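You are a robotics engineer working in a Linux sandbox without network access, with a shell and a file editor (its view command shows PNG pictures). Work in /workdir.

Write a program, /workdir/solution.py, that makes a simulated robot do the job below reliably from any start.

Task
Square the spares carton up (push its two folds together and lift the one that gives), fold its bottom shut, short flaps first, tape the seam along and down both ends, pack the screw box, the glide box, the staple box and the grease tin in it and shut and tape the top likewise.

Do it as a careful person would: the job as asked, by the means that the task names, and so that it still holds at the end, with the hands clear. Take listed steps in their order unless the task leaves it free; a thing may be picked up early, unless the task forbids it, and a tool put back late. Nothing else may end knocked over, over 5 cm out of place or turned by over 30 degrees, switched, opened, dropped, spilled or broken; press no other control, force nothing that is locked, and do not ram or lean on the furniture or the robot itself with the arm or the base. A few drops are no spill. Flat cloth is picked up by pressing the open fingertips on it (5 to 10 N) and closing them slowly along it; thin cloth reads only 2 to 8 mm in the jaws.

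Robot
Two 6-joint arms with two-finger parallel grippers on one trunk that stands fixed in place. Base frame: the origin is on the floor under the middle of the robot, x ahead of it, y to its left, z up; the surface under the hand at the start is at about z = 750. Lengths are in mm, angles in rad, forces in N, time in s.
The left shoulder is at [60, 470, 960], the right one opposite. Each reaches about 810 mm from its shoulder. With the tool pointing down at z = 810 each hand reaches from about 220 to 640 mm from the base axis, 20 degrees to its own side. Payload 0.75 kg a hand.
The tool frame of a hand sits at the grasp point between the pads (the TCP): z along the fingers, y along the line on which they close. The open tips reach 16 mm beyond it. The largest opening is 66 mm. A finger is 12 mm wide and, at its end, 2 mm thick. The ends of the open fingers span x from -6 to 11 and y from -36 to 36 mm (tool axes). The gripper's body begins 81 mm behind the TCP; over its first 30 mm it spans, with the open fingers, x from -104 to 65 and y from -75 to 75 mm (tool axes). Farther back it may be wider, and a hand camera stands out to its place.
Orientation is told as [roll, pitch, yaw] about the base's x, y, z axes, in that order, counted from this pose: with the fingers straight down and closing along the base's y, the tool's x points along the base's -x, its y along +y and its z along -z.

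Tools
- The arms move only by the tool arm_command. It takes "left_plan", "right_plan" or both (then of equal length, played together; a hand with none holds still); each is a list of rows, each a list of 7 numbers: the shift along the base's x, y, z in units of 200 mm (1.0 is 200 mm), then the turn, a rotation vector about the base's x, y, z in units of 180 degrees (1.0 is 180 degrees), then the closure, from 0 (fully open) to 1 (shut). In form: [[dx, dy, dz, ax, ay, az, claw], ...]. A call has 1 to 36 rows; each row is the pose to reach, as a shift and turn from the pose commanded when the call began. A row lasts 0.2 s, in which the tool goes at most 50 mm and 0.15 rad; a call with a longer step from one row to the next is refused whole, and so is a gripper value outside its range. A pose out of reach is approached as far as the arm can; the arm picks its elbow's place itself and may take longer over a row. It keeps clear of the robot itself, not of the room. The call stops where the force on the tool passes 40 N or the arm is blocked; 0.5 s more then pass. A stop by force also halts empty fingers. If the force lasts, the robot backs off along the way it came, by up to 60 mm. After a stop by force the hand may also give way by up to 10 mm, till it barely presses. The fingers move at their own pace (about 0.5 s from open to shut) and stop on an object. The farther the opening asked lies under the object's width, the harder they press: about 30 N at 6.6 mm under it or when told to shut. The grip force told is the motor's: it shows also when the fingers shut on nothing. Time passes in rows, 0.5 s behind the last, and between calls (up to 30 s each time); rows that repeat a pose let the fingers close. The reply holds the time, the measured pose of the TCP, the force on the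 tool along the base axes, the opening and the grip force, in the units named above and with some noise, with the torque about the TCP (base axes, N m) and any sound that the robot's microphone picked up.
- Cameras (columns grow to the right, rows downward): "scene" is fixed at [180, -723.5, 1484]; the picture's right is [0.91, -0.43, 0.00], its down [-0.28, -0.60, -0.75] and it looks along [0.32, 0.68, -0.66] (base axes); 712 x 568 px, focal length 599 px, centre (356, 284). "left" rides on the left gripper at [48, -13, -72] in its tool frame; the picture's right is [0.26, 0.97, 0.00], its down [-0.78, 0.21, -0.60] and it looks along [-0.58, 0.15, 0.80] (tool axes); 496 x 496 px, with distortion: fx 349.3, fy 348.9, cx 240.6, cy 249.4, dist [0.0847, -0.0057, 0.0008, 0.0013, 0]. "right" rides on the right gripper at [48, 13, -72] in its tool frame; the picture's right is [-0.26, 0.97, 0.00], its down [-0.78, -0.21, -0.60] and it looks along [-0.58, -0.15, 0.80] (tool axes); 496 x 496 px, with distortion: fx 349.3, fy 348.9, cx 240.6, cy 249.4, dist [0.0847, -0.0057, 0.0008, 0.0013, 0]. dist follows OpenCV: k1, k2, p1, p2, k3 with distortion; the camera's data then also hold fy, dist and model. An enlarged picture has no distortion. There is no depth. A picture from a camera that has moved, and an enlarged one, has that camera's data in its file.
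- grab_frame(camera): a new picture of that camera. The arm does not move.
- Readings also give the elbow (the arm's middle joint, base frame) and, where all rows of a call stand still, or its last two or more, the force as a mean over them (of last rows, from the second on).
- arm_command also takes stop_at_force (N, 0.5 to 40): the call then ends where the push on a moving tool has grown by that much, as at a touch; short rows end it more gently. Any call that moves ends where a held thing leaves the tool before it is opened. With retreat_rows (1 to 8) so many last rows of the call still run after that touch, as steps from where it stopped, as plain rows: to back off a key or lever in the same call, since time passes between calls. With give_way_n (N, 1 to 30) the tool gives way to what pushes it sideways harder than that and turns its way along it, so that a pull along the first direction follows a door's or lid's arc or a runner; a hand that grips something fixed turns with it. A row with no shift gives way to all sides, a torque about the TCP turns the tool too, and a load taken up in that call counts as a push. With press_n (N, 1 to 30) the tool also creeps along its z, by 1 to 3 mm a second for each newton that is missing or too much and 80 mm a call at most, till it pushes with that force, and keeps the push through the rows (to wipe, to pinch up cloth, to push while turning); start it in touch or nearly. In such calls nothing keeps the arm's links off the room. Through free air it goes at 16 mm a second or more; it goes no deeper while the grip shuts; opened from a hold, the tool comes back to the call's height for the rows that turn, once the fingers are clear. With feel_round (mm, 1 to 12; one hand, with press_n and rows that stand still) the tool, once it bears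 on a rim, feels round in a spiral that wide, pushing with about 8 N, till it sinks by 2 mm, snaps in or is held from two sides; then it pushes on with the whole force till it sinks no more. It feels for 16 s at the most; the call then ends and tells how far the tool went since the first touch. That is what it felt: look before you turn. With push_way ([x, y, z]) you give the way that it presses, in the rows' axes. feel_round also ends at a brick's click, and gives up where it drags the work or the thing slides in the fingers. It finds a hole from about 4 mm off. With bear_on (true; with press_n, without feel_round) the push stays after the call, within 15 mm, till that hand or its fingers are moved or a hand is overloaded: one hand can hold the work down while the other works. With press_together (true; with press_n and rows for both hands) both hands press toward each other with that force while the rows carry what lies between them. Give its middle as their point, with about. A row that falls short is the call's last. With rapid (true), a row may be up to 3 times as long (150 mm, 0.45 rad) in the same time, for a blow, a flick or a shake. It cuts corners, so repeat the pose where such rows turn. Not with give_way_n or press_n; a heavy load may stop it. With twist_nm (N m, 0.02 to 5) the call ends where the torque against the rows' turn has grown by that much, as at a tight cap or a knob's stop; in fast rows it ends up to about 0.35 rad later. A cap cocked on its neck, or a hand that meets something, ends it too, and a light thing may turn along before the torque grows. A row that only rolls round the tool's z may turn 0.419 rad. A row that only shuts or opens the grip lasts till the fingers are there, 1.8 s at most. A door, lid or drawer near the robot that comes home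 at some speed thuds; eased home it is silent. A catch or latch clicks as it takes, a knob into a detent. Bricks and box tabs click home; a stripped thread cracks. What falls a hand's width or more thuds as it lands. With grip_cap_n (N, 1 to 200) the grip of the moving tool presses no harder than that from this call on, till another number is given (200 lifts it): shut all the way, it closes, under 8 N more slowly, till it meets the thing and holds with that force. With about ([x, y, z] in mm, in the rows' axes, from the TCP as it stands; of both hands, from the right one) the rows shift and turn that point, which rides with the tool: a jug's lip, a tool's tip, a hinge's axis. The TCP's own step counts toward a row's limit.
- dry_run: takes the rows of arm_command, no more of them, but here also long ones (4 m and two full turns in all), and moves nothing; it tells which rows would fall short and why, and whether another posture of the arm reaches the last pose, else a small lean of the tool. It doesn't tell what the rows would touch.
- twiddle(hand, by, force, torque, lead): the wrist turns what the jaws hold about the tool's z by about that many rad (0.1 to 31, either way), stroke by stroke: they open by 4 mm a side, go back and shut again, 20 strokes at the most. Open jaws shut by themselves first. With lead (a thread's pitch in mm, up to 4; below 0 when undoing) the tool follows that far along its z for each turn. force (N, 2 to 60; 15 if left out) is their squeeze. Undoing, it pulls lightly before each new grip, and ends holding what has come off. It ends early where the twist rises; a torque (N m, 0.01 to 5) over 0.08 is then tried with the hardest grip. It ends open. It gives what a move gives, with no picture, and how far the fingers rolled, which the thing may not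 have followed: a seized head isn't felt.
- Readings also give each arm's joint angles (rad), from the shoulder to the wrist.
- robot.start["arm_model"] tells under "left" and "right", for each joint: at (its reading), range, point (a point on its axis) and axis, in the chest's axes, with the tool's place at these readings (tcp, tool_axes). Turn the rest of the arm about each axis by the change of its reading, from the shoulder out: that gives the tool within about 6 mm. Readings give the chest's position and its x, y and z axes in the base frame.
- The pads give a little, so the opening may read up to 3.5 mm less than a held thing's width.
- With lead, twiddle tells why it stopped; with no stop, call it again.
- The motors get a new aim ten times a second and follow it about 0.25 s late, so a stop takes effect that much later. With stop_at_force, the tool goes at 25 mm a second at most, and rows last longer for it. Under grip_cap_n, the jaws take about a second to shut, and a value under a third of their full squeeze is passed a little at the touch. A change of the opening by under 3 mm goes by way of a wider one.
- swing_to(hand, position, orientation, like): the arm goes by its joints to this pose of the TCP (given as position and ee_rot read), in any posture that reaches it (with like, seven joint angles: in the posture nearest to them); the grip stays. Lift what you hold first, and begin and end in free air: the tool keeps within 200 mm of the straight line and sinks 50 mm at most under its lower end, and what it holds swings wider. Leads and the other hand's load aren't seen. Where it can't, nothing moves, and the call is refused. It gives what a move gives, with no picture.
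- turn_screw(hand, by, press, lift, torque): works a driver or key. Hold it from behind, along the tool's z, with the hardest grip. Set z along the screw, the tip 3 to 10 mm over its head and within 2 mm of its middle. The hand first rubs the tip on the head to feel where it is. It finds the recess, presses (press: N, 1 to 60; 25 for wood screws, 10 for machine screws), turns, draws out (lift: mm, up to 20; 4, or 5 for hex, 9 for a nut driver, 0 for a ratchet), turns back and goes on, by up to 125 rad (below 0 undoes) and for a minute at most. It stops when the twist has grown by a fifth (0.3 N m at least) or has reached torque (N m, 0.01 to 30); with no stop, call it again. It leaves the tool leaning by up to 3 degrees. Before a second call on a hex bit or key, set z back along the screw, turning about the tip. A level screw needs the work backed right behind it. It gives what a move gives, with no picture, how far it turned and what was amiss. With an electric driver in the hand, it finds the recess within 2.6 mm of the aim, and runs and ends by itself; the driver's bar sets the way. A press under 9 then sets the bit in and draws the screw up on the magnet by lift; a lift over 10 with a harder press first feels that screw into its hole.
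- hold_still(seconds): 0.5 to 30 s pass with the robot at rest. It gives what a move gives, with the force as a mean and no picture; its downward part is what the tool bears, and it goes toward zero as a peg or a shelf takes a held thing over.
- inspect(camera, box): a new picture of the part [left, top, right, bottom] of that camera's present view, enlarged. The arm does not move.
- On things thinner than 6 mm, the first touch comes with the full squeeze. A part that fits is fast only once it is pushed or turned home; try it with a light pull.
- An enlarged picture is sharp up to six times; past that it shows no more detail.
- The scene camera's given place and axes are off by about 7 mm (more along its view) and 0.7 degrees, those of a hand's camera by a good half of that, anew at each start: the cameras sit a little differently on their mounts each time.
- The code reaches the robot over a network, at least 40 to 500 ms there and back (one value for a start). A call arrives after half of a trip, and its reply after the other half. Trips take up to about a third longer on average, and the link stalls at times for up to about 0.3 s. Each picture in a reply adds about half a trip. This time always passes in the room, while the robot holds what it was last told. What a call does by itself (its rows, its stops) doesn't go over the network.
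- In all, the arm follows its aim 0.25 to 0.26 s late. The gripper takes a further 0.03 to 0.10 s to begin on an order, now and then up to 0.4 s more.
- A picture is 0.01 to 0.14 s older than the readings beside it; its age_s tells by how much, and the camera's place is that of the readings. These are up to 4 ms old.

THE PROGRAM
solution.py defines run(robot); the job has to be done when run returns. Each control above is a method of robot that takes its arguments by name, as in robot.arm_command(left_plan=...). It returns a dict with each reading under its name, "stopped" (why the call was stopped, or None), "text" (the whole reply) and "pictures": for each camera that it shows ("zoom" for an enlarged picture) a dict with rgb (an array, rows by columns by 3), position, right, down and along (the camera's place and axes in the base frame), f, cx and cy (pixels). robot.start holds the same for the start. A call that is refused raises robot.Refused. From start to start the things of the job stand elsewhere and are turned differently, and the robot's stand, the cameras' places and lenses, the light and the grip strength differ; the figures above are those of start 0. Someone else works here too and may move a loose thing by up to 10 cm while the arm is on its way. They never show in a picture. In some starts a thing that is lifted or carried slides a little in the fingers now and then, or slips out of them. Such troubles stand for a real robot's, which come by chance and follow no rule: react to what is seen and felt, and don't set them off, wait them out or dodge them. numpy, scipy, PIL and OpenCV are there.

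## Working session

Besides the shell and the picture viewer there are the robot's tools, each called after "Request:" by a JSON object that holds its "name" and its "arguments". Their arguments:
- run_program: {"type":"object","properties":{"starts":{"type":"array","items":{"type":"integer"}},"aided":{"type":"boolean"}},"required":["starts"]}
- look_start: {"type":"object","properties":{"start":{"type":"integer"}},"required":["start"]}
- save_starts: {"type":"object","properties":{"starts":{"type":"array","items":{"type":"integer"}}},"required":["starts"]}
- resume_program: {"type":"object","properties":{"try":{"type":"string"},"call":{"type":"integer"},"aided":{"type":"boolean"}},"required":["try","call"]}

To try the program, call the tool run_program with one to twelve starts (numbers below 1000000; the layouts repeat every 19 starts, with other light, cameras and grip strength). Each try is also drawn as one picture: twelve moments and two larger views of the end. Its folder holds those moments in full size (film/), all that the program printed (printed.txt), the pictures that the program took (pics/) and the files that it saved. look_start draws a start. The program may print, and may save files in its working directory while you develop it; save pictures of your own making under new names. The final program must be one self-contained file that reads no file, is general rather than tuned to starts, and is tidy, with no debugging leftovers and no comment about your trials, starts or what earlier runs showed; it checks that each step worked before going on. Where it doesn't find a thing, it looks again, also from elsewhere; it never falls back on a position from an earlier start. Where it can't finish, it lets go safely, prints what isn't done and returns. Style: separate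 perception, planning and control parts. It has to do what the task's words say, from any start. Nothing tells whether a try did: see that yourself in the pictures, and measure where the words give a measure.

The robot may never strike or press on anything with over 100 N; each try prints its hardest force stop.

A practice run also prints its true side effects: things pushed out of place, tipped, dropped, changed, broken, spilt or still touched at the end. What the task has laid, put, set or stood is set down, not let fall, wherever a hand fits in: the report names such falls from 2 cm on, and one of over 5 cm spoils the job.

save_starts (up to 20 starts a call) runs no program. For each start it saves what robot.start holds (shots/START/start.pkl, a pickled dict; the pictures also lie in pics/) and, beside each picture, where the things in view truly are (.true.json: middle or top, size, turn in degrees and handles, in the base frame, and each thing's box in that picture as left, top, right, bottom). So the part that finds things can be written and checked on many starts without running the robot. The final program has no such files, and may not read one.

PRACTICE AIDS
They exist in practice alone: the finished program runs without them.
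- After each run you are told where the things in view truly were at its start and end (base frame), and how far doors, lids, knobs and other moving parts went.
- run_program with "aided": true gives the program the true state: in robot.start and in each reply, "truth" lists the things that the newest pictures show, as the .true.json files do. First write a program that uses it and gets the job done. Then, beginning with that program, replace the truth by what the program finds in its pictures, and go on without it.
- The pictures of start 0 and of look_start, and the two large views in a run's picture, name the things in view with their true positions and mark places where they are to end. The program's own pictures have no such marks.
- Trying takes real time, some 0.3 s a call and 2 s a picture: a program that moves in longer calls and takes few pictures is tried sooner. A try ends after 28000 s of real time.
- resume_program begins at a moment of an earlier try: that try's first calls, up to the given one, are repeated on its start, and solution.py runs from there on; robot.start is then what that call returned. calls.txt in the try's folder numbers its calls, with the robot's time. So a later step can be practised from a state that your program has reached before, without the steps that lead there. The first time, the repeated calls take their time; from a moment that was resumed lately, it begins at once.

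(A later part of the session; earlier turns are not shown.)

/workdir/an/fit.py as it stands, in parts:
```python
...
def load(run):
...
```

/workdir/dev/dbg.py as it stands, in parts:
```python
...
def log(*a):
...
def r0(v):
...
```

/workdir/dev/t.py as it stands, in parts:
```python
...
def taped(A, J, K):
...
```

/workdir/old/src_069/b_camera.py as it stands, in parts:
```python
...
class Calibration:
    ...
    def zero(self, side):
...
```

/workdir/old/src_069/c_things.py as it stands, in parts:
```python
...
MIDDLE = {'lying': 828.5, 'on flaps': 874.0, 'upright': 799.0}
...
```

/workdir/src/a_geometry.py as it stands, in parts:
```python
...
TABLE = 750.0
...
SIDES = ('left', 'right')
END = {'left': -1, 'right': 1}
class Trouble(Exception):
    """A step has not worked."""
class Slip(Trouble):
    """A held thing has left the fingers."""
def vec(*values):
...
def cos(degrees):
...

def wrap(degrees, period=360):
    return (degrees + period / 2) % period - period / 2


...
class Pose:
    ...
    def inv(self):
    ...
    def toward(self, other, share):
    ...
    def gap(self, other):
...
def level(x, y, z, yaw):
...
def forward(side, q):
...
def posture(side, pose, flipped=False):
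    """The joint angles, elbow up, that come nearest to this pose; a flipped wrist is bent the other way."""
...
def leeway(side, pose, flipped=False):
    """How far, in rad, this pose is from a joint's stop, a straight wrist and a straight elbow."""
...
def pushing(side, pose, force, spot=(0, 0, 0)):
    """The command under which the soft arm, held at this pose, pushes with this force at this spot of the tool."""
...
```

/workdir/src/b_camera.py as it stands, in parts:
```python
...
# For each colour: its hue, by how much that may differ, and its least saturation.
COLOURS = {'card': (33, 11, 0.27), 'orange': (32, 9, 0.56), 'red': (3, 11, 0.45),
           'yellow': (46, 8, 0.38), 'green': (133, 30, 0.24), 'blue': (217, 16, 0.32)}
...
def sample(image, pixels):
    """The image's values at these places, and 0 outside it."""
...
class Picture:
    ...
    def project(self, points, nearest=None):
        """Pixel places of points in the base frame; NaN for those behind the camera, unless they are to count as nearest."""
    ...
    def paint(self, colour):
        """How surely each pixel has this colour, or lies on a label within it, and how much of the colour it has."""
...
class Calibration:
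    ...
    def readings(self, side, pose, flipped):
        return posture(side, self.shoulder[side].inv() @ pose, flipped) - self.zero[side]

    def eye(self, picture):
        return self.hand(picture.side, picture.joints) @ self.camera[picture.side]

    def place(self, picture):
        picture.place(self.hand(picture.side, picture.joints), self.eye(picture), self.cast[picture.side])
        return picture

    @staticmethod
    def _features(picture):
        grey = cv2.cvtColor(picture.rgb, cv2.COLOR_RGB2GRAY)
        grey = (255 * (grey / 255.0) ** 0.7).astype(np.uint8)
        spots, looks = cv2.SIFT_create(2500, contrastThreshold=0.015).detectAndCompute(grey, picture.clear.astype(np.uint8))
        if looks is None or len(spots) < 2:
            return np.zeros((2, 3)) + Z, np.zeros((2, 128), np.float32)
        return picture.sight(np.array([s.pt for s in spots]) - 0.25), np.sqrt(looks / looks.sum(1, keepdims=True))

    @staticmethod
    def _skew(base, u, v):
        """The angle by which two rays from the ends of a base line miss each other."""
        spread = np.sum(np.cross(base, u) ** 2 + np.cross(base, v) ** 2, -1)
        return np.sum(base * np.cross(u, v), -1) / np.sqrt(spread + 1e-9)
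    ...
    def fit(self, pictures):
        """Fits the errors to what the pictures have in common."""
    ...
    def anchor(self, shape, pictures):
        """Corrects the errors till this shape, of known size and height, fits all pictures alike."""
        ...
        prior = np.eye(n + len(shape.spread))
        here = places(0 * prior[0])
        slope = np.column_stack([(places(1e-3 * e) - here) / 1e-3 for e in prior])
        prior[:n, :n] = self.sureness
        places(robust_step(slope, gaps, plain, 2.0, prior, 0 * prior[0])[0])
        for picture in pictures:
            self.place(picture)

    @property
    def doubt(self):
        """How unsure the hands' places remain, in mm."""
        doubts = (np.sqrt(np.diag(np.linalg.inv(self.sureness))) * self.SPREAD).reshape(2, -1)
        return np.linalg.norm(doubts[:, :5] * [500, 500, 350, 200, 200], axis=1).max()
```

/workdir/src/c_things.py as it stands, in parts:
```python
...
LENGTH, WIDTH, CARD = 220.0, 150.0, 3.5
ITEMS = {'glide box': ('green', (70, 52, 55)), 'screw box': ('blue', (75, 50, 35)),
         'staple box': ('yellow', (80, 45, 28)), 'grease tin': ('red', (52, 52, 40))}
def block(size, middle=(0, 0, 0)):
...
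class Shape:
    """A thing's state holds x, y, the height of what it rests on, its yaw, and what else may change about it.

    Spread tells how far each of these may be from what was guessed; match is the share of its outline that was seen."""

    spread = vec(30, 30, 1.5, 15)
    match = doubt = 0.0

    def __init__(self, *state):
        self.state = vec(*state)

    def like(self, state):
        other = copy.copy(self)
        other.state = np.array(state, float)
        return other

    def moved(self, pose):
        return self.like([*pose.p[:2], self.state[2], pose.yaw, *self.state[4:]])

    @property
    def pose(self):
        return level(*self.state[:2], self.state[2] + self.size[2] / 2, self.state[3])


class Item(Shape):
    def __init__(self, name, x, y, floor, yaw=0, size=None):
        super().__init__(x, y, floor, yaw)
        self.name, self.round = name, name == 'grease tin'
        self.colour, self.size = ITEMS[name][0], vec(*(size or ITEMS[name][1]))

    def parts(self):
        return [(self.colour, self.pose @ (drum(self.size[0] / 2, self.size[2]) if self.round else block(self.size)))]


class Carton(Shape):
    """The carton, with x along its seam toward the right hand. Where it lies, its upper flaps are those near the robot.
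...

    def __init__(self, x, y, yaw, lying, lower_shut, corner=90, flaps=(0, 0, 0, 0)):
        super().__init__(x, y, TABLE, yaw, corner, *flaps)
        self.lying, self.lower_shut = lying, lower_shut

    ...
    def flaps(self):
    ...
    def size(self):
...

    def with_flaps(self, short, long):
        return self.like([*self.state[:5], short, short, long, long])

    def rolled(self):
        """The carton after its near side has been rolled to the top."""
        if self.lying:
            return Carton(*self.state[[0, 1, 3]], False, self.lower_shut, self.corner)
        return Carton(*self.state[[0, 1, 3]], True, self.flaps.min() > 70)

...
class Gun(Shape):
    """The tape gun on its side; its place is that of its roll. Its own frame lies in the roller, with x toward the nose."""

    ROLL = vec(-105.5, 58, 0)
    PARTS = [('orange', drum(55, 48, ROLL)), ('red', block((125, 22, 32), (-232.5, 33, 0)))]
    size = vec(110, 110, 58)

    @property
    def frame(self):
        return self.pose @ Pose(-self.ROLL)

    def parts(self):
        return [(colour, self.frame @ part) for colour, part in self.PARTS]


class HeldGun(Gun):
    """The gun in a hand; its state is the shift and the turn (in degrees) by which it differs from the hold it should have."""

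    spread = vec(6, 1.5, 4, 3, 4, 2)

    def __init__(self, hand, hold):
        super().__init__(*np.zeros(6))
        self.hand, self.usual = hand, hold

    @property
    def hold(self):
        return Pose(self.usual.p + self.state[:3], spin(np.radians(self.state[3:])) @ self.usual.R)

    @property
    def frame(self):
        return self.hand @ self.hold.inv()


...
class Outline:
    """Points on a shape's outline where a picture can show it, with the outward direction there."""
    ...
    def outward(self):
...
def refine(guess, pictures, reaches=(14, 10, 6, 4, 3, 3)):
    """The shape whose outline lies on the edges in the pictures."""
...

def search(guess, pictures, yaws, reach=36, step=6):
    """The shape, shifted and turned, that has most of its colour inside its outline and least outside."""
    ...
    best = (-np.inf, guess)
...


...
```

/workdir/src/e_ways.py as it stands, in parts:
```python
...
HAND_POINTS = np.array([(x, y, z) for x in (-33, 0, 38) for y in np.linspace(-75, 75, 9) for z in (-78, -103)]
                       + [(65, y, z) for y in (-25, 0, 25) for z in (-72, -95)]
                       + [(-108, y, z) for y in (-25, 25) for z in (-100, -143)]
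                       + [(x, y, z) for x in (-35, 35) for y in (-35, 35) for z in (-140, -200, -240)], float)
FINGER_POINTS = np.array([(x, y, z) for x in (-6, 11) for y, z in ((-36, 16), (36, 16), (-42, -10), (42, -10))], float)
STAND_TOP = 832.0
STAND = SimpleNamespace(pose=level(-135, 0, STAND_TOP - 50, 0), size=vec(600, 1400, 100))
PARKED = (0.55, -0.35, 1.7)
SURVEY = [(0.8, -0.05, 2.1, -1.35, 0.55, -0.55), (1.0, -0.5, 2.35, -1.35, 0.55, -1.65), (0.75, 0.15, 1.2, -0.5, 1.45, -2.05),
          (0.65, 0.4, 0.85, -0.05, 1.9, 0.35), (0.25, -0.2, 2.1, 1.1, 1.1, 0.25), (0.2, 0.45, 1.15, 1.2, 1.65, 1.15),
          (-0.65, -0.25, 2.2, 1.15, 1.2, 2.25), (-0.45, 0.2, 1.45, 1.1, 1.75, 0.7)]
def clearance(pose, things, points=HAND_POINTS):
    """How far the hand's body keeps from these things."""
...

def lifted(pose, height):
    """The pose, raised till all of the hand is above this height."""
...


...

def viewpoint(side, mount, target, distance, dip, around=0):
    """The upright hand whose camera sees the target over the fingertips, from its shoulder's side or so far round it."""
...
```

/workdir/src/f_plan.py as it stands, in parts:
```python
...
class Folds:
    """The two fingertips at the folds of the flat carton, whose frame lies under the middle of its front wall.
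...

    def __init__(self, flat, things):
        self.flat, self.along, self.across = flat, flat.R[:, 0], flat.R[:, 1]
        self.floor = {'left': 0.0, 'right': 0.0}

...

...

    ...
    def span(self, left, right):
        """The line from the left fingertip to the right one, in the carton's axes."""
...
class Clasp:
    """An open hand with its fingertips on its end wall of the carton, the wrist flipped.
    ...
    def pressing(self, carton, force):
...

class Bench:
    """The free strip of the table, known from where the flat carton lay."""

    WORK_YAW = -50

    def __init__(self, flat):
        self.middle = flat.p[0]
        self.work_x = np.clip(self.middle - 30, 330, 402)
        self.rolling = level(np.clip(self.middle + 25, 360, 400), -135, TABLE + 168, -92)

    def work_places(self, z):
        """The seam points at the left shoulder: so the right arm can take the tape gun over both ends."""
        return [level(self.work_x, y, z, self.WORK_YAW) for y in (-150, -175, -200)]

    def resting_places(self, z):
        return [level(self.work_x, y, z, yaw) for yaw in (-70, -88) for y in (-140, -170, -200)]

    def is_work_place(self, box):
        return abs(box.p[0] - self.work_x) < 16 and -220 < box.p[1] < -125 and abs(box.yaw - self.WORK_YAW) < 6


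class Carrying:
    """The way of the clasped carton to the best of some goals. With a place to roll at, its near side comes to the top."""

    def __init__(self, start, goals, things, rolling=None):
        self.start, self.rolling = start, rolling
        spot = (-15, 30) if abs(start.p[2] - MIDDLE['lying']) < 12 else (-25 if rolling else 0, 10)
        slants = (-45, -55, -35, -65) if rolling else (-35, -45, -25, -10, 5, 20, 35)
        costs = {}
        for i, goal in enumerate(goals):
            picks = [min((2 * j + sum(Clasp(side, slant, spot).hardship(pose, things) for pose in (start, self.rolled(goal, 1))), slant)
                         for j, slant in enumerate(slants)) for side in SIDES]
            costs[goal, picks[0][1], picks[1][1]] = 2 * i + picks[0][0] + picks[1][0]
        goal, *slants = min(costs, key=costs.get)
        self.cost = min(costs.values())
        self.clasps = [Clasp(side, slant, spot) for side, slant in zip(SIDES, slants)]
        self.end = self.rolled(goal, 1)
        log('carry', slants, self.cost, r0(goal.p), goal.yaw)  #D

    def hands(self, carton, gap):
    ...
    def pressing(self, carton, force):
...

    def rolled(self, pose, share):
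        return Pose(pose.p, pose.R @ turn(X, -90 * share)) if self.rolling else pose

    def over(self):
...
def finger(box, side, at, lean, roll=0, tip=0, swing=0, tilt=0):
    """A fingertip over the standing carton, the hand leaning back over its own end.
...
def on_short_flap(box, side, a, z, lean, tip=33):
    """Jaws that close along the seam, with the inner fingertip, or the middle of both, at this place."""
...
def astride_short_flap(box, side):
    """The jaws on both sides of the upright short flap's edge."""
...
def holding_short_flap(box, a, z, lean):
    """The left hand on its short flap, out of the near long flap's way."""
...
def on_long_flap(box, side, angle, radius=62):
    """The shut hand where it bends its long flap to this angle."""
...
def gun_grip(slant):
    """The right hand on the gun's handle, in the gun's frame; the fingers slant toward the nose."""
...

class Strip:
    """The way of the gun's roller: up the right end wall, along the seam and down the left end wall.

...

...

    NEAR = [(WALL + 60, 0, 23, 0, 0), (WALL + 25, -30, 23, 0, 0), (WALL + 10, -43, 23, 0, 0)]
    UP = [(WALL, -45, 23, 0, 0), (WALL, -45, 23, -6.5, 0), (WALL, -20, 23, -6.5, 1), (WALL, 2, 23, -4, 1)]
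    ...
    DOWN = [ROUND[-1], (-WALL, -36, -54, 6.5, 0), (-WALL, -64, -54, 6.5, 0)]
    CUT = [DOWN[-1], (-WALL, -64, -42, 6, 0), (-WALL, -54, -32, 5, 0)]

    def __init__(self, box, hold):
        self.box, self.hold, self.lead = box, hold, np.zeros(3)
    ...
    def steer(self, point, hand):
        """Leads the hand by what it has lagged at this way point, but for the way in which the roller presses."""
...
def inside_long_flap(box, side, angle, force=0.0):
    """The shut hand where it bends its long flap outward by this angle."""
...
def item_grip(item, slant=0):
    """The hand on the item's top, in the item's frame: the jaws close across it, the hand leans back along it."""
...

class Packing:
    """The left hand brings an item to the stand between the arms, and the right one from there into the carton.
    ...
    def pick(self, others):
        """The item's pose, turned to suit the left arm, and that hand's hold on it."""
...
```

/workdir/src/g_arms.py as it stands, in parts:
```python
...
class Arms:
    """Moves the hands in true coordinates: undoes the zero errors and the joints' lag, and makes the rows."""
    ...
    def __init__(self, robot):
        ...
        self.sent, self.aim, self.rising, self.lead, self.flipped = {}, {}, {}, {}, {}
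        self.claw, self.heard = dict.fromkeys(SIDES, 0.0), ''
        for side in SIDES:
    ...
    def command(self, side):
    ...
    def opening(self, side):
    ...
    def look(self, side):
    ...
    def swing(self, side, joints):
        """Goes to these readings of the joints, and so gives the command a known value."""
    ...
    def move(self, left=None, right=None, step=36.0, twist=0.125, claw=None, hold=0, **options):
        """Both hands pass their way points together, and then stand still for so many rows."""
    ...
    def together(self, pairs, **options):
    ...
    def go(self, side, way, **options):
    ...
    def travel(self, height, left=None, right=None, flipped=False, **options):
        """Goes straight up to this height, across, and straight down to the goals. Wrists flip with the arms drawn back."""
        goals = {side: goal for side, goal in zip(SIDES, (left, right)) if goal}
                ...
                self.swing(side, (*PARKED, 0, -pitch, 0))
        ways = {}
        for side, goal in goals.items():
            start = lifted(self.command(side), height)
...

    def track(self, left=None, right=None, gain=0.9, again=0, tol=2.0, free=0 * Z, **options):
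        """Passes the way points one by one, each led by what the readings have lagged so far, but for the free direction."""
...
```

```bash
cd /workdir && python3 - <<'E'
s=open('src/b_camera.py').read()
s=s.replace("'red': (3, 11, 0.45)","'red': (3, 11, 0.33)")
s=s.replace("""        return posture(side, self.shoulder[side].inv() @ pose, flipped) - self.zero[side]""","""        return wrap(posture(side, self.shoulder[side].inv() @ pose, flipped) - self.zero[side], 2 * math.pi)""")
open('src/b_camera.py','w').write(s)
s=open('src/a_geometry.py').read()
s=s.replace('''def wrap(degrees, period=360):
    return (degrees + period / 2) % period - period / 2''','''def wrap(angle, period=360):
    return (angle + period / 2) % period - period / 2''')
open('src/a_geometry.py','w').write(s)

s=open('src/c_things.py').read()
s=s.replace('''    Spread tells how far each of these may be from what was guessed; match is the share of its outline that was seen."""

    spread = vec(30, 30, 1.5, 15)
    match = doubt = 0.0
''','''    Spread tells how far each of these may be from what was guessed, and turns how it may stand if it has been moved.
    Match is the share of its outline that was seen; it counts as found from the first mark on, and surely so from the second."""

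    spread, turns, marks = vec(30, 30, 1.5, 15), range(-40, 41, 10), (0.55, 0.75)
    match = doubt = 0.0
''')
s=s.replace('''class Item(Shape):
    def __init__(self, name, x, y, floor, yaw=0, size=None):
        super().__init__(x, y, floor, yaw)
        self.name, self.round = name, name == 'grease tin'
        self.colour, self.size = ITEMS[name][0], vec(*(size or ITEMS[name][1]))
''','''class Item(Shape):
    marks = (0.42, 0.6)

    def __init__(self, name, x, y, floor, yaw=0):
        super().__init__(x, y, floor, yaw)
        self.name, self.round = name, name == 'grease tin'
        self.colour, self.size = ITEMS[name][0], vec(*ITEMS[name][1])
        self.turns = [0] if self.round else range(-90, 90, 15)
''')
s=s.replace('''    def __init__(self, x, y, yaw, lying, lower_shut, corner=90, flaps=(0, 0, 0, 0)):''','''    name, colour = 'carton', 'card'

    def __init__(self, x, y, yaw, lying, lower_shut, corner=90, flaps=(0, 0, 0, 0)):''')
old=s[s.index("    def with_flaps(self"):s.index("    def rolled(self)")]
s=s.replace(old,'''    @property
    def top(self):
        return max(part[:, 2].max() for _, part in self.parts())

    def with_flaps(self, *flaps):
        return self.like([*self.state[:5], *flaps])

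    def opened(self, corner):
        """The lying carton with its walls at this angle, and the lowest one where it is."""
        middle = self.pose @ vec(WIDTH / 2 * (cos(corner) - cos(self.corner)), 0, 0)
        return Carton(*middle[:2], self.state[3], True, False, corner)

''')
s=s.replace('''    ROLL = vec(-105.5, 58, 0)
''','''    name, colour = 'tape gun', 'orange'
    ROLL = vec(-105.5, 58, 0)
''')
a=s.index("def search(")
s=s[:a]+'''def search(guess, pictures, turns, reach=36):
    """The shape, shifted and turned, that has most of its colour inside its outline and least outside."""
    shifts = np.array([(x, y, 0) for x in range(-reach, reach + 1, 6) for y in range(-reach, reach + 1, 6)])
    best = (-np.inf, guess)
    for yaw in turns:
        shape = guess.like(guess.state + yaw * np.eye(len(guess.state))[3])
        parts, total, count = shape.parts(), 0, 10
        for outline in (Outline(parts, picture, 12.0) for picture in pictures):
            pixels = outline.picture.project(outline.points(parts)[:, None] + shifts)
            inner, outer = (outline.paint(pixels + k * outline.outward[:, None]) for k in (-3.0, 5.0))
            clear = sample(outline.picture.clear, pixels)
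            total, count = total + np.sum(clear * (inner - outer), 0), count + clear.sum(0)
        score = total / count - 2e-4 * np.linalg.norm(shifts, axis=1)
        if score.max() > best[0]:
            best = (score.max(), shape.moved(shape.pose + shifts[score.argmax()]))
    return best[1]


def best_of(shapes):
    found = [shape for shape in shapes if shape.match > shape.marks[0] and shape.doubt < 4]
    return max(found, key=lambda shape: shape.match, default=None)


def recognise(guesses, pictures):
    """The guess that the pictures bear out best: near its place, or else as far off as it may have been moved."""
    fits = [refine(search(guess, pictures, (0,) if len(guess.turns) == 1 else (0, -6, 6)), pictures) for guess in guesses]
    if max(fit.match for fit in fits) < guesses[0].marks[1]:
        fits += [refine(search(guess, pictures, guess.turns, 120), pictures) for guess in guesses]
    return best_of(fits)


def discover(shape, pictures):
    """The shape at the best of the places, within reach, round which the pictures show most of its colour."""
    grid = np.stack([*np.meshgrid(np.arange(180, 640, 5.0), np.arange(-750, 650, 5.0)), np.full((280, 92), shape.pose.p[2] + shape.size[2] / 2)], -1)
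    total, seen = np.zeros(grid.shape[:2], np.float32), 0.3
    for picture in pictures:
        pixels = picture.project(grid)
        total, seen = total + sample(picture.paint(shape.colour)[0] * picture.clear, pixels), seen + sample(picture.clear, pixels)
    share = cv2.GaussianBlur(total / seen, (0, 0), shape.size[0] / 15)
    peaks = (share == cv2.dilate(share, np.ones((9, 9), np.uint8))) & (share > 0.08)
    places = grid[peaks][np.argsort(-share[peaks])][:4]
    return best_of(refine(search(shape.moved(level(*place, shape.state[3])), pictures, shape.turns), pictures) for place in places)


def colour_share(colour, points, pictures):
    """The share of these points that show this colour, in the picture that shows most of them."""
    return max(np.mean(sample(picture.paint(colour)[0] * picture.clear, picture.project(points))) for picture in pictures)


def top_shows(item, pictures):
    points = item.pose @ (np.array([(x, y, 0.5) for x in (-0.3, 0, 0.3) for y in (-0.3, 0, 0.3)]) * item.size)
    return colour_share(item.colour, points, pictures) > 0.4


def tape_cover(carton, pictures):
    """How much of the seam, on both its sides, and of the upper part of each end wall shows tape."""
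    seam = [(a, w, 51.5) for a in range(-100, 101, 10) for w in (-7, 7)]
    legs = [[(end * (LENGTH / 2 + CARD), w, z) for w in (-7, 0, 7) for z in (20, 26, 32, 38)] for end in (-1, 1)]
    return [colour_share('orange', carton.pose @ points, pictures) for points in (seam, *legs)]


'''
open('src/c_things.py','w').write(s)

s=open('src/e_ways.py').read()
s=s.replace('''STAND = SimpleNamespace(pose=level(-135, 0, STAND_TOP - 50, 0), size=vec(600, 1400, 100))
''','''STAND = SimpleNamespace(pose=level(-135, 0, STAND_TOP - 50, 0), size=vec(600, 1400, 100))
NOTHING = np.zeros((0, 3))
''')
old=s[s.index("def lifted("):s.index("def viewpoint")]
s=s.replace(old,'''def lifted(pose, height, load):
    """The pose, raised till all of the hand and its load is above this height."""
    return pose + max(0, height - (pose @ np.r_[HAND_POINTS, FINGER_POINTS, load])[:, 2].min()) * Z


def way_over(side, start, end, flipped, height, load):
    """Straight up to this height, across with an even run of the joints, and straight down."""
    first, last = (lifted(pose, height, load) for pose in (start, end))
    a, b, way = posture(side, first, flipped), posture(side, last, flipped), []
    for q in np.linspace(a, b, 2 + int(np.max(np.abs(b - a) * (2, 2, 2, 1, 1, 1)) / 0.2))[1:-1]:
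        for _ in range(3):
            q[:3] = posture(side, lifted(forward(side, q), height, load))[:3]
        way.append(forward(side, q))
    return [first, *way, last, end]


''')
open('src/e_ways.py','w').write(s)

s=open('src/g_arms.py').read()
s=s.replace("self.claw, self.heard = dict.fromkeys(SIDES, 0.0), ''","self.claw, self.load, self.heard = dict.fromkeys(SIDES, 0.0), dict.fromkeys(SIDES, NOTHING), ''")
old=s[s.index("        ways = {}\n        for side, goal in goals.items():"):s.index("    def track(")]
s=s.replace(old,'''        self.move(**{side: way_over(side, self.command(side), goal, flipped, height, self.load[side]) for side, goal in goals.items()}, **options)

''')
s=s.replace('''        """Goes straight up to this height, across, and straight down to the goals. Wrists flip with the arms drawn back."""''','''        """Goes to the goals over all that is below this height. Wrists flip with the arms drawn back."""''')
s=s.rstrip()+'''

    def touch_down(self, depth, **starts):
        """Lowers the hands from these commands till each is held up."""
        for down in range(0, depth + 1, 3):
            self.move(**{side: pose - down * Z for side, pose in starts.items()}, step=4, hold=1)
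            starts = {side: pose for side, pose in starts.items() if self.pose(side).p[2] - self.command(side).p[2] < 2.5}
            if not starts:
                return
        raise Trouble('no ground was felt')

    def park(self, height):
        """Draws both arms back, and gives their commands known values."""
        for side in SIDES:
            joints = (*PARKED, 0, -0.4 if self.flipped[side] else 0.4, 0)
            self.travel(height, **{side: forward(side, joints)}, flipped=self.flipped[side])
            self.swing(side, (*PARKED, 0, 0.5, 0))


'''
open('src/g_arms.py','w').write(s)

p=open('src/f_plan.py').read()
p=p.replace('''    def __init__(self, flat, things):
        self.flat, self.along, self.across = flat, flat.R[:, 0], flat.R[:, 1]
''','''    def __init__(self, carton, things):
        self.flat = level(*carton.opened(90).pose.p[:2], TABLE, carton.pose.yaw)
        self.along, self.across = self.flat.R[:, 0], self.flat.R[:, 1]
''')
old=p[p.index("class Bench:"):p.index("    def work_places")]
p=p.replace(old,'''class Bench:
    """The free strip of the table, known from where the flat carton lay. Behind it stand low things, and then tall ones."""

    WORK_YAW = -50

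    def __init__(self, flat):
        self.work_x = np.clip(flat.p[0] - 40, 320, 395)
        self.rolling = level(self.work_x + 20, -135, TABLE + 168, -92)
        self.behind = [SimpleNamespace(pose=level(flat.p[0] + front + 200, 0, TABLE, 0), size=vec(400, 2000, 2 * height))
                       for front, height in ((115, 75), (240, 350))]

''')
p=p.replace("abs(box.p[0] - self.work_x) < 16","abs(box.p[0] - self.work_x) < 14")
p=p.replace('''    def __init__(self, start, goals, things, rolling=None):
        self.start, self.rolling = start, rolling
        spot = (-15, 30) if abs(start.p[2] - MIDDLE['lying']) < 12 else (-25 if rolling else 0, 10)
''','''    def __init__(self, carton, goals, things, rolling=None):
        self.start, self.rolling = carton.pose, rolling
        spot = (-15, 30) if carton.lying else (-25 if rolling else 0, 10)
''').replace("for pose in (start, self.rolled(goal, 1))), slant)","for pose in (self.start, self.rolled(goal, 1))), slant)")
p=p.replace("        self.cost = min(costs.values())\n","").replace("        log('carry', slants, self.cost, r0(goal.p), goal.yaw)  #D\n","")
p=p.replace('''class Strip:''','''def gun_to_take(gun, calibration):
    """The gun's frame, turned about the grip as far as it takes to keep the wrist off its stop."""
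    def cost(frame):
        roll = calibration.readings('right', frame @ gun_grip(8), False)[5]
        return frame.gap(gun)[1] + 10 * max(0, abs(roll) - 2.98)

    return min((gun.turned(Z, angle, gun @ gun_grip(8).p) for angle in range(-14, 15)), key=cost)


class Strip:''')
p=p.replace('''    NEAR = [(WALL + 60''','''    ABOVE = (20, 110, 0)
    NEAR = [(WALL + 60''')
p=p.replace('''    CUT = [DOWN[-1], (-WALL, -64, -42, 6, 0), (-WALL, -54, -32, 5, 0)]
''','''    CUT = [DOWN[-1], (-WALL, -64, -42, 6, 0), (-WALL, -54, -32, 5, 0)]
    AWAY = [CUT[-1], (-WALL - 30, -50, -30, 0, 0)]
''')
a=p.index("class Packing:")
p=p[:a]+'''def pick(item, things):
    """The item, turned to suit the left arm, and that hand's hold on it."""
    costs = {}
    for yaw in range(0, 360, 15 if item.round else 180):
        for slant in (0, 12, -12, 24, -24):
            turned, hold = item.moved(item.pose @ level(0, 0, 0, yaw)), item_grip(item, slant)
            hands = [turned.pose @ hold, turned.pose @ hold + 60 * Z, on_stand(item.name, 'left').pose @ hold]
            costs[turned, hold] = (0.3 * abs(slant) + 3 * abs(posture('left', hands[0])[5])
                                   + sum(200 * max(0, 0.25 - leeway('left', hand)) for hand in hands)
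                                   + max(0, 15 - clearance(hands[0], things)) + 3 * max(0, 8 - clearance(hands[0], things, FINGER_POINTS)))
    return min(costs, key=costs.get)


def on_stand(name, side):
    """The item on the stand between the arms, where the left hand leaves it for the right one; turned as this hand takes it."""
    return Item(name, 125, 0, STAND_TOP, -90 * END[side])


# The items make two stacks, which leave the right end free for its short flap to be bent in.
# For each: its place along the seam, the height of what it rests on, and the hand's slant.
STACKS = {'glide box': (-69, 7.5, 15), 'screw box': (12, 6, 3), 'staple box': (-64, 62.5, 15), 'grease tin': (5, 41, 3)}


def in_carton(name, box):
    along, floor, _ = STACKS[name]
    return Item(name, *(box @ vec(along, 0, 0))[:2], TABLE + floor, box.yaw)


'''
open('src/f_plan.py','w').write(p)
E
cat > src/h_eyes.py <<'E'
# ======================================================================================
# Control: looking
# ======================================================================================

class Eyes:
    """Takes the hands to where their cameras see a thing, and finds it. Height is that of the free air."""

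    ANGLES = [(0, 1.0), (-22, 1.1), (18, 1.2)]  # how far round the thing each new look is, and how much farther off

    def __init__(self, arms):
        self.arms, self.pictures = arms, []

    def survey(self, height, shift=0.0):
        """Pictures of the table from many postures, to which the calibration is then fitted."""
        self.pictures = []
        for joints in SURVEY:
            self.arms.travel(height, *(forward(side, np.add(joints, shift)) for side in SIDES), claw=dict.fromkeys(SIDES, 0), hold=1)
            self.pictures += [self.arms.look(side) for side in SIDES]
        self.arms.calibration.fit(self.pictures)
        return self.pictures

    def views(self, height, target, distance, dip, **arounds):
        goals = {side: viewpoint(side, self.arms.calibration.camera[side], target, distance, dip, around) for side, around in arounds.items()}
        self.arms.travel(height, **{side: lifted(goal, height, NOTHING) for side, goal in goals.items()}, claw=dict.fromkeys(goals, 0), hold=1)
        return [self.arms.look(side) for side in goals]

    def find(self, guesses, height, distance, dip, least=1, **arounds):
        """Looks from so many places at least, and from more where the thing isn't surely seen."""
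        self.pictures, found = [], None
        for count, (more, farther) in enumerate(self.ANGLES, 1):
            target = (found or guesses[0]).pose.p
            self.pictures += self.views(height, target, distance * farther, dip, **{side: a + more for side, a in arounds.items()})
            found = recognise(guesses, self.pictures)
            if found and count >= least and (count > 1 or found.match > found.marks[1]):
                return found
        raise Trouble(f'the {guesses[0].name} was not found')

    def confirm(self, shape, side):
        """The thing as this hand sees it from where it is, provided that it is still in its place."""
        self.pictures = [self.arms.look(side)]
        seen = refine(shape, self.pictures)
        if seen.match < shape.marks[0] or shape.pose.gap(seen.pose)[0] > 14:
            raise Trouble(f'the {shape.name} is not where it was seen')
        return seen

    def hold_on_gun(self, height):
        """How the right hand holds the gun, as the left camera sees it."""
        guess = HeldGun(self.arms.pose('right'), GUN_HOLD)
        self.pictures = []
        for around in (-25, 20):
            self.pictures += self.views(height, guess.frame @ vec(-130, 45, 0), 340, 25, left=around)
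        gun = refine(guess, self.pictures, (24, 16, 10, 6, 4, 3, 3))
        if gun.match < gun.marks[0]:
            raise Trouble('the tape gun does not sit in the hand as it should')
        return gun.hold


E
python3 - <<'E'
p=open('/workdir/src/f_plan.py').read()
p=p.replace('''def gun_to_take(''','''GUN_HOLD = gun_grip(49) + vec(-3, -1.5, -12.5)  # once the gun has sagged against the hand
GUN_POINTS = block((310, 125, 58), (-141.5, 50.5, 0))


def gun_to_take(''')
open('/workdir/src/f_plan.py','w').write(p)
s=open('/workdir/src/c_things.py').read()
s=s.replace("    spread = vec(6, 1.5, 4, 3, 4, 2)\n","    spread, marks = vec(6, 1.5, 4, 3, 4, 2), (0.35, 0.6)\n")
open('/workdir/src/c_things.py','w').write(s)
E
cat > src/i_moves.py <<'E'
# ======================================================================================
# Control: the moves. Height is that of the free air, and box is the standing carton's pose.
# ======================================================================================

def lift_fold(arms, height, folds, higher):
    """Feels for the table beside the folds, pushes them together and lifts the right one."""
    push = 15.0
    arms.travel(height, folds.left(folds.LEFT - 14, 60), folds.right(folds.RIGHT + 14, 60), claw={'left': 1, 'right': 0})
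    arms.move(folds.left(folds.LEFT - 14, 20), folds.right(folds.RIGHT + 14, 20), step=20)
    arms.touch_down(18, left=folds.left(folds.LEFT - 14, 7.5), right=folds.right(folds.RIGHT + 14, 6.7))
    folds.floor = {'left': (arms.pose('left') @ folds.left_tip)[2] - TABLE - 1.5, 'right': (arms.pose('right') @ folds.RIGHT_TIP)[2] - TABLE - 0.7}
    arms.move(folds.left(folds.LEFT - 14, 12), folds.right(folds.RIGHT + 14, 20), step=10)
    if max(folds.floor.values()) > 4.5:
        raise Trouble('a finger has come down on something other than the table')
    arms.track(folds.left(folds.LEFT - 7, 2.8), folds.right(folds.RIGHT + 7, 9 + higher), again=4, tol=0.9, gain=0.7, step=5)
    left, right = arms.command('left') + 7 * folds.along, arms.command('right') - 7 * folds.along

    def pair(force, rise=0.0):
        shorter = WIDTH - math.sqrt(WIDTH ** 2 - rise ** 2)
        return (pushing('left', left, force * folds.along - force / 10 * Z, folds.left_tip),
                pushing('right', right + rise * Z - shorter * folds.along, -force * folds.along, folds.RIGHT_TIP))

    arms.move(left, right, step=3)
    arms.together([pair(force) for force in np.linspace(0, push, 7)], step=8, hold=2)
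    flat = folds.span(arms.pose('left'), arms.pose('right'))
    if flat[0] > folds.RIGHT - folds.LEFT - 12:
        arms.together([pair(push, rise) for rise in (3, 6, 9, 12, 16, 22, 30, 38, 46, 54, 62)], step=9, hold=1)
        change = folds.span(arms.pose('left'), arms.pose('right')) - flat
        if -8 < change[0] + WIDTH - math.sqrt(max(WIDTH ** 2 - (change[2] + 5) ** 2, 0)) < 4.5:
            return
        arms.together([pair(push, 30), pair(push, 8)], step=9)
    arms.together([pair(push / 2), pair(0), (left - 15 * folds.along + 5 * Z, right + 15 * folds.along + 5 * Z)], step=9)
    raise Trouble('the fold has not given')


def meet_corners(arms, height, folds, angle):
    """Puts the fingers back on a carton that has stayed half open."""
    left, right = folds.left(folds.LEFT, 4), folds.corner(angle, 0, rise=-4)
    arms.travel(height, left - 14 * folds.along + 25 * Z, right + 20 * folds.along + 25 * Z, claw={'left': 1, 'right': 0})
    arms.track(left - 8 * folds.along, right + 10 * folds.along, again=2, step=10)


def overbend(arms, folds, first):
    """Takes the end walls from this angle far past square, since they spring back."""
    pushes = [(angle, np.interp(angle, (28, 70), (13, 4.5))) for angle in np.r_[np.arange(first, 77, 4), 78]]
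    arms.together([(pushing('left', folds.left(folds.LEFT, 3, max(0, angle - 40) / 4), push * folds.along, folds.left_tip),
                    folds.corner(angle, push)) for angle, push in pushes], step=10)
    arms.go('right', [folds.corner(78, 5, press) for press in (6, 11, 15)], step=4, hold=1)
    arms.go('left', [folds.left(folds.LEFT - 20, 40, 10), folds.left(folds.LEFT - 150, 230, 10)])
    arms.go('right', [folds.corner(angle, np.interp(angle, (90, 115), (5, 2)), np.interp(angle, (100, 125), (15, 6)))
                      for angle in range(81, 136, 3)], step=10, hold=2)
    arms.go('right', [folds.corner(angle, 0, 0, 141 - angle) for angle in range(135, 85, -9)], step=14)


def carry(arms, height, way):
    """Clasps the carton by its end walls and sets it down elsewhere, or rolled over by a quarter."""
    start, end, force = way.start, way.end, 12.0
    arms.travel(height, *(pose + 40 * Z for pose in way.hands(start, 40)), flipped=True, claw=dict.fromkeys(SIDES, 0))
    arms.together([way.hands(start, 18)])
    arms.track(*way.hands(start, 8), again=1, step=10)
    arms.together([way.pressing(start, f) for f in np.linspace(0, force, 6)], step=8, hold=1)
    if not way.holds(start, arms.pose('left'), arms.pose('right')):
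        arms.together([way.hands(start, 0), way.hands(start, 40)], step=14)
        raise Trouble('the carton is not between the hands')
    arms.together([way.pressing(pose, force) for pose in way.over()], step=24, twist=0.09)
    arms.together([way.pressing(pose, force) for pose in way.down()], step=12, hold=1)
    arms.together([way.pressing(end, f) for f in np.linspace(force, 0, 4)] + [way.hands(end, 25)], step=10)
    arms.together([[pose + 50 * Z for pose in way.hands(end, 45)]])


def drag(arms, height, box, goal):
    """Slides the open, empty carton by its short flaps."""
    arms.travel(height, *(astride_short_flap(box, side) + 50 * Z for side in SIDES), claw=dict.fromkeys(SIDES, 0))
    arms.track(*([astride_short_flap(box, side) + rise * Z for rise in (30, 0)] for side in SIDES), step=20)
    arms.move(claw=dict.fromkeys(SIDES, 1), hold=3)
    arms.move(*([astride_short_flap(box.toward(goal, share), side) for share in (0.35, 0.7, 1)] for side in SIDES), step=12, hold=1)
    arms.move(claw=dict.fromkeys(SIDES, 0), hold=2)


def splay_long_flaps(arms, height, carton, angle):
    """Bends both long flaps outward, so that the hand fits between them."""
    box, first = carton.pose, -16 - max(0, carton.flaps[2:].max())
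    arms.travel(height, *(inside_long_flap(box, side, first) + 55 * Z for side in SIDES), claw=dict.fromkeys(SIDES, 1))
    arms.track(*([inside_long_flap(box, side, first) + rise * Z for rise in (35, 0)] for side in SIDES))
    arms.move(*([inside_long_flap(box, side, a, np.clip(a / 2, 0, 6)) for a in np.linspace(-8, angle, 7)] for side in SIDES), step=10, hold=1)
    arms.move(*([inside_long_flap(box, side, 20), inside_long_flap(box, side, 0) + 80 * Z] for side in SIDES), step=20)


def fold_short_flaps(arms, height, box, packed):
    """Pushes both short flaps in and pinches them toward their walls, so that they spring back to level.

    Over the stacks there is no room for that: there the left hand stays on its flap."""
    way = [(160, 170, 32), (135, 108, 30), (100, 106, 28), (70, 92, 24), (66, 60, 18), (66, 8, 15)]
    ways = {side: [on_short_flap(box, side, *point) for point in way] for side in SIDES}
    if packed:
        ways['left'] = [holding_short_flap(box, *point) for point in way[:-1] + [(62, 50, 18)]]
    arms.travel(height, *(ways[side][0] for side in SIDES), claw=dict.fromkeys(SIDES, 0))
    arms.track(*(ways[side][1:] for side in SIDES), step=14)
    if packed:
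        arms.go('left', pushing('left', holding_short_flap(box, 62, 46, 18) + arms.lead['left'][:3] * (1, 1, 0), -14 * Z, (3, 33, 16)), step=6)
    sides = SIDES[packed:]
    try:
        arms.move(**{side: on_short_flap(box, side, 107, 0, 14, 0) for side in sides}, step=8, claw=dict.fromkeys(sides, 0.72), hold=3)
        arms.move(**{side: on_short_flap(box, side, 72, 25, 15) for side in sides}, step=10, claw=dict.fromkeys(sides, 0))
    except Slip:
        arms.move(**{side: on_short_flap(box, side, 72, 25, 15) for side in sides}, step=10, claw=dict.fromkeys(sides, 0))
    arms.move(**{side: [on_short_flap(box, side, 72, 75, 24), on_short_flap(box, side, 85, 150, 34)] for side in sides}, step=30)


def bend_long_flaps(arms, height, carton, sides, last):
    """Bends these long flaps in as far as this angle, and lets them spring back."""
    box, first = carton.pose, carton.flaps[2:].min() - 14
    outside = {side: on_long_flap(box, side, first) - END[side] * 18 * box.R[:, 1] for side in sides}
    arms.travel(height, **{side: outside[side] + 50 * Z for side in sides}, claw=dict.fromkeys(sides, 1))
    arms.track(**outside, again=1)
    try:
        for angles in np.array_split(np.r_[np.arange(first, last - 2, 6), last], 3):
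            arms.move(**{side: [on_long_flap(box, side, angle) for angle in angles] for side in sides}, step=10, hold=1)
    finally:
        arms.move(**{side: finger(box, side, (25, 40, 145), 50) for side in sides}, step=20, hold=1)


def fold_long_flaps(arms, height, carton, holding):
    """Bends both at once, so that the pushes cancel. The near one first takes over a short flap that is held."""
    if holding:
        bend_long_flaps(arms, height, carton, ['right'], 66)
        arms.go('left', [holding_short_flap(carton.pose, 66, 70, 18), holding_short_flap(carton.pose, 85, 160, 32)], step=20)
    bend_long_flaps(arms, height, carton, SIDES, 100)


def check_grip(arms, side, width):
    if not width - 5.5 < arms.opening(side) < width + 3:
        raise Slip(f'the {side} hand does not hold it')


def take_gun(arms, gun):
    """From above it, grips the handle lightly and lifts it about the nose, till the handle's end bears on the hand."""
    grip = gun @ gun_grip(8)
    arms.track(right=[grip + 15 * Z, grip], step=12, again=1)
    arms.grip('right', 1, hold=5, grip_cap_n=12)
    check_grip(arms, 'right', 23)
    held, nose = arms.command('right'), gun @ vec(0, 0, -29)
    way = [Pose(held.turned(gun.R[:, 1], angle, nose).p, held.R) for angle in (15, 30, 45)]
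    arms.go('right', way + [way[-1] + 50 * Z], step=15, hold=3)
    arms.grip('right', 1, hold=3, grip_cap_n=200)
    check_grip(arms, 'right', 23)
    arms.load['right'] = GUN_HOLD.inv() @ GUN_POINTS


def put_gun(arms, height, gun, hold):
    """Sets the nose down where it lay, and lowers the handle about it."""
    grip, nose = gun @ gun_grip(8), gun @ vec(0, 0, -29)
    slant = math.degrees(math.atan2(hold.R[0, 2], -hold.R[2, 2]))
    way = [Pose((gun @ hold).turned(gun.R[:, 1], angle, nose).p, grip.R) for angle in np.linspace(slant - 8, 0, 6)]
    arms.travel(height, right=way[0] + 100 * Z)
    arms.track(right=[way[0] + 60 * Z, way[0] + 12 * Z], step=20)
    arms.go('right', way[0], step=6)
    arms.grip('right', 1, hold=2, grip_cap_n=12)
    arms.go('right', way[1:], step=12, hold=1)
    arms.grip('right', 0.3, hold=2, grip_cap_n=200)
    arms.load['right'] = NOTHING
    arms.go('right', arms.command('right') + 100 * Z, claw={'right': 0})


def hold_down(arms, height, pose, claw, force):
    """The left fingertips come down on the long flaps and bear on them."""
    arms.travel(height, left=pose + 85 * Z, claw={'left': claw})
    arms.track(left=[pose + 60 * Z, pose + 25 * Z], step=14, free=Z)
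    arms.go('left', [pushing('left', pose, -f * Z, (3, 0, 16)) for f in (force / 3, force)], step=12, hold=1)


def roll_along(arms, strip, *ways):
    for way in ways:
        arms.go('right', strip.hands(way), step=12)
        strip.steer(way[-1], arms.pose('right'))


def lay_strip(arms, strip):
    """The left hand holds the flaps down ahead of the roller, and from halfway on beside the seam."""
    roll_along(arms, strip, strip.NEAR[:2], strip.NEAR[1:], strip.UP[:2], strip.UP[1:], strip.OVER, strip.FIRST_HALF[:2], strip.FIRST_HALF[1:])
    beside = finger(strip.box, 'left', (60, 57, strip.TOP), 48, swing=-60)
    arms.go('left', arms.pose('left') + 40 * Z, step=15)
    hold_down(arms, beside.p[2] + 40, beside, 0.4, 18)
    roll_along(arms, strip, strip.SECOND_HALF[:2], strip.SECOND_HALF[1:], strip.ROUND[:-1], strip.ROUND[-2:],
               strip.DOWN[:2], strip.DOWN[1:], strip.CUT[:2], strip.CUT[1:], strip.AWAY)


def take_item(arms, side, item, hold):
    """From above it."""
    hand = item.pose @ hold
    arms.track(**{side: hand + 24 * Z}, again=1, tol=1.5, step=20)
    arms.track(**{side: hand}, step=12)
    arms.grip(side, 1, hold=2)
    check_grip(arms, side, item.size[1])
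    arms.go(side, hand + 70 * Z, step=20)
    check_grip(arms, side, item.size[1])
    arms.load[side] = hold.inv() @ block(item.size)


def set_down(arms, side, hand, *approach):
    """Lets go once the load is borne. Tells how far above its place that was."""
    arms.track(**{side: [*approach, hand + 14 * Z]}, step=20, free=Z)
    try:
        arms.touch_down(18, **{side: hand + arms.lead[side][:3] + 10 * Z})
    except Trouble:
        if arms.pose(side).p[2] > hand.p[2] + 8:
            raise
    return arms.pose(side).p[2] - hand.p[2]


def release(arms, side, *away):
    arms.grip(side, 0, hold=1)
    arms.load[side] = NOTHING
    arms.go(side, away, step=25)


E
cat > src/j_job.py <<'E'
# ======================================================================================
# The job
# ======================================================================================

class Job:
    """Each step is tried until a fresh look shows it done."""

    TRIES = 6

    def __init__(self, robot):
        self.arms = Arms(robot)
        self.eyes, self.troubles = Eyes(self.arms), (Trouble, robot.Refused)
        self.carton = self.bench = self.gun = self.gun_home = self.held = None
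        self.hoped, self.items, self.packed, self.hold, self.taped = [], {}, [], GUN_HOLD, False

    def steps(self):
        """For each step: its name, what it takes, and what shows that it is done."""
        placed = (self.place, lambda: self.bench.is_work_place(self.carton.pose))
        return [('find the things', self.take_stock, lambda: self.gun and len(self.items) == len(ITEMS)),
                ('square the carton up', self.square_up, lambda: 74 < self.carton.corner < 104),
                ('stand it bottom up', self.roll, lambda: not self.carton.lying),
                ('place it for folding', *placed),
                ('fold the bottom shut', self.fold, lambda: self.carton.flaps[2:].min() > 33),
                ('tape the bottom', self.tape, lambda: self.taped),
                ('lay it on its side', self.roll, lambda: self.carton.lying),
                ('stand it upright', self.roll, lambda: not self.carton.lying),
                ('place it for packing', *placed),
                ('open its flaps wide', self.splay, lambda: self.carton.flaps[2:].max() < -11),
                *((f'pack the {name}', lambda _, name=name: self.pack(name), lambda name=name: name in self.packed) for name in STACKS),
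                ('fold the top shut', self.fold, lambda: self.carton.flaps[2:].min() > 33),
                ('tape the top', self.tape, lambda: self.taped)]

    def run(self):
        steps = self.steps()
        while steps and self.attempt(*steps[0]):
            steps.pop(0)
        self.let_go()
        print('Not done: ' + ', '.join(step[0] for step in steps) if steps else 'The carton is packed, shut and taped.')

    def attempt(self, name, work, is_done):
        fresh = True
        for count in range(self.TRIES):
            try:
                if not fresh:
                    self.see_carton()
                if is_done():
                    return True
                work(count)
                self.see_carton()
                fresh = True
            except self.troubles as trouble:
                print(f'Trouble on try {count + 1} to {name}: {trouble}')
                self.let_go()
                fresh = self.carton is None
        return fresh and is_done()

    @property
    def height(self):
        """Where the free air begins."""
        return max([STAND_TOP + 60] + [carton.top + 25 for carton in [self.carton, *self.hoped] if carton])

    def obstacles(self, but=None):
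        return [*self.bench.behind, self.gun, *(item for name, item in self.items.items() if name != but and name not in self.packed)]

    def let_go(self):
        """Sets down what is held, and draws the hands back."""
        arms = self.arms
        for _ in range(3):
            try:
                empty = [side for side in SIDES if not len(arms.load[side]) or arms.opening(side) < 12]
                arms.load.update(dict.fromkeys(empty, NOTHING))
                arms.move(*(arms.pose(side) + 30 * Z for side in SIDES), claw=dict.fromkeys(empty, 0), step=15, grip_cap_n=200)
                for side in set(SIDES) - set(empty):
                    if self.held:
                        self.leave_on_stand(side, *self.held)
                    else:
                        put_gun(arms, self.height, self.gun_home, self.hold)
                return arms.park(self.height)
            except self.troubles as trouble:
                print(f'Trouble in letting go: {trouble}')

    def see_carton(self):
        self.carton = self.eyes.find([*self.hoped, self.carton], self.height, 430, 52, left=0, right=30)
        self.hoped = []
        self.taped = self.carton.flaps.min() > 80 and min(tape_cover(self.carton, self.eyes.pictures) - vec(0.75, 0.5, 0.5)) > 0

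    def see_item(self, guess, side):
        self.items[guess.name] = self.eyes.find([guess], self.height, 270, 68, **{side: 0})
        return self.items[guess.name]

    def take_stock(self, count):
        """Calibrates the arms, and finds the carton, the items and the gun."""
        arms, eyes = self.arms, self.eyes
        for side in SIDES:
            arms.swing(side, SURVEY[0])
        pictures = eyes.survey(self.height - 20, 0.06 * count * (-1) ** count)
        flat = discover(Carton(0, 0, -90, True, False, 2), pictures)
        if not flat or arms.calibration.doubt > 4:
            raise Trouble('the flat carton was not found')
        for _ in range(2):
            arms.calibration.anchor(flat, pictures)
            flat = refine(flat.opened(2), pictures)
        self.carton, self.bench = flat, Bench(flat.opened(90).pose)
        for side, shapes in (('left', [Item(name, 0, 0, TABLE + 3.5) for name in ITEMS]), ('right', [Gun(0, 0, TABLE, 0)])):
            for off in (330, 420, 250):
                pictures += eyes.views(self.height, flat.pose @ vec(END[side] * off - 60, 0, 20), 400, 62, **{side: 0})
                found = {shape.name: discover(shape, pictures) for shape in shapes}
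                if all(found.values()):
                    break
            self.gun = found.pop(Gun.name, self.gun)
            self.items.update({name: item for name, item in found.items() if item})

    def square_up(self, count):
        folds, corner = Folds(self.carton, self.obstacles()), self.carton.corner
        self.hoped = [self.carton.opened(angle) for angle in (85, 65, 45, 20)]
        if corner < 12:
            lift_fold(self.arms, STAND_TOP + 40, folds, (0, -1.2, 1.2)[count % 3])
        else:
            meet_corners(self.arms, self.height, folds, corner)
        overbend(self.arms, folds, 30 if corner < 12 else min(corner, 74))

    def roll(self, _):
        rolled = self.carton.rolled()
        way = Carrying(self.carton, self.bench.resting_places(rolled.pose.p[2], rolled.lying), self.obstacles(), self.bench.rolling)
        height, self.hoped = self.height, [rolled.moved(way.goal), self.carton.moved(way.goal)]
        carry(self.arms, height, way)

    def place(self, _):
        goals = self.bench.work_places(self.carton.pose.p[2])
        if self.carton.lower_shut:
            self.hoped = [self.carton.moved(goals[0])]
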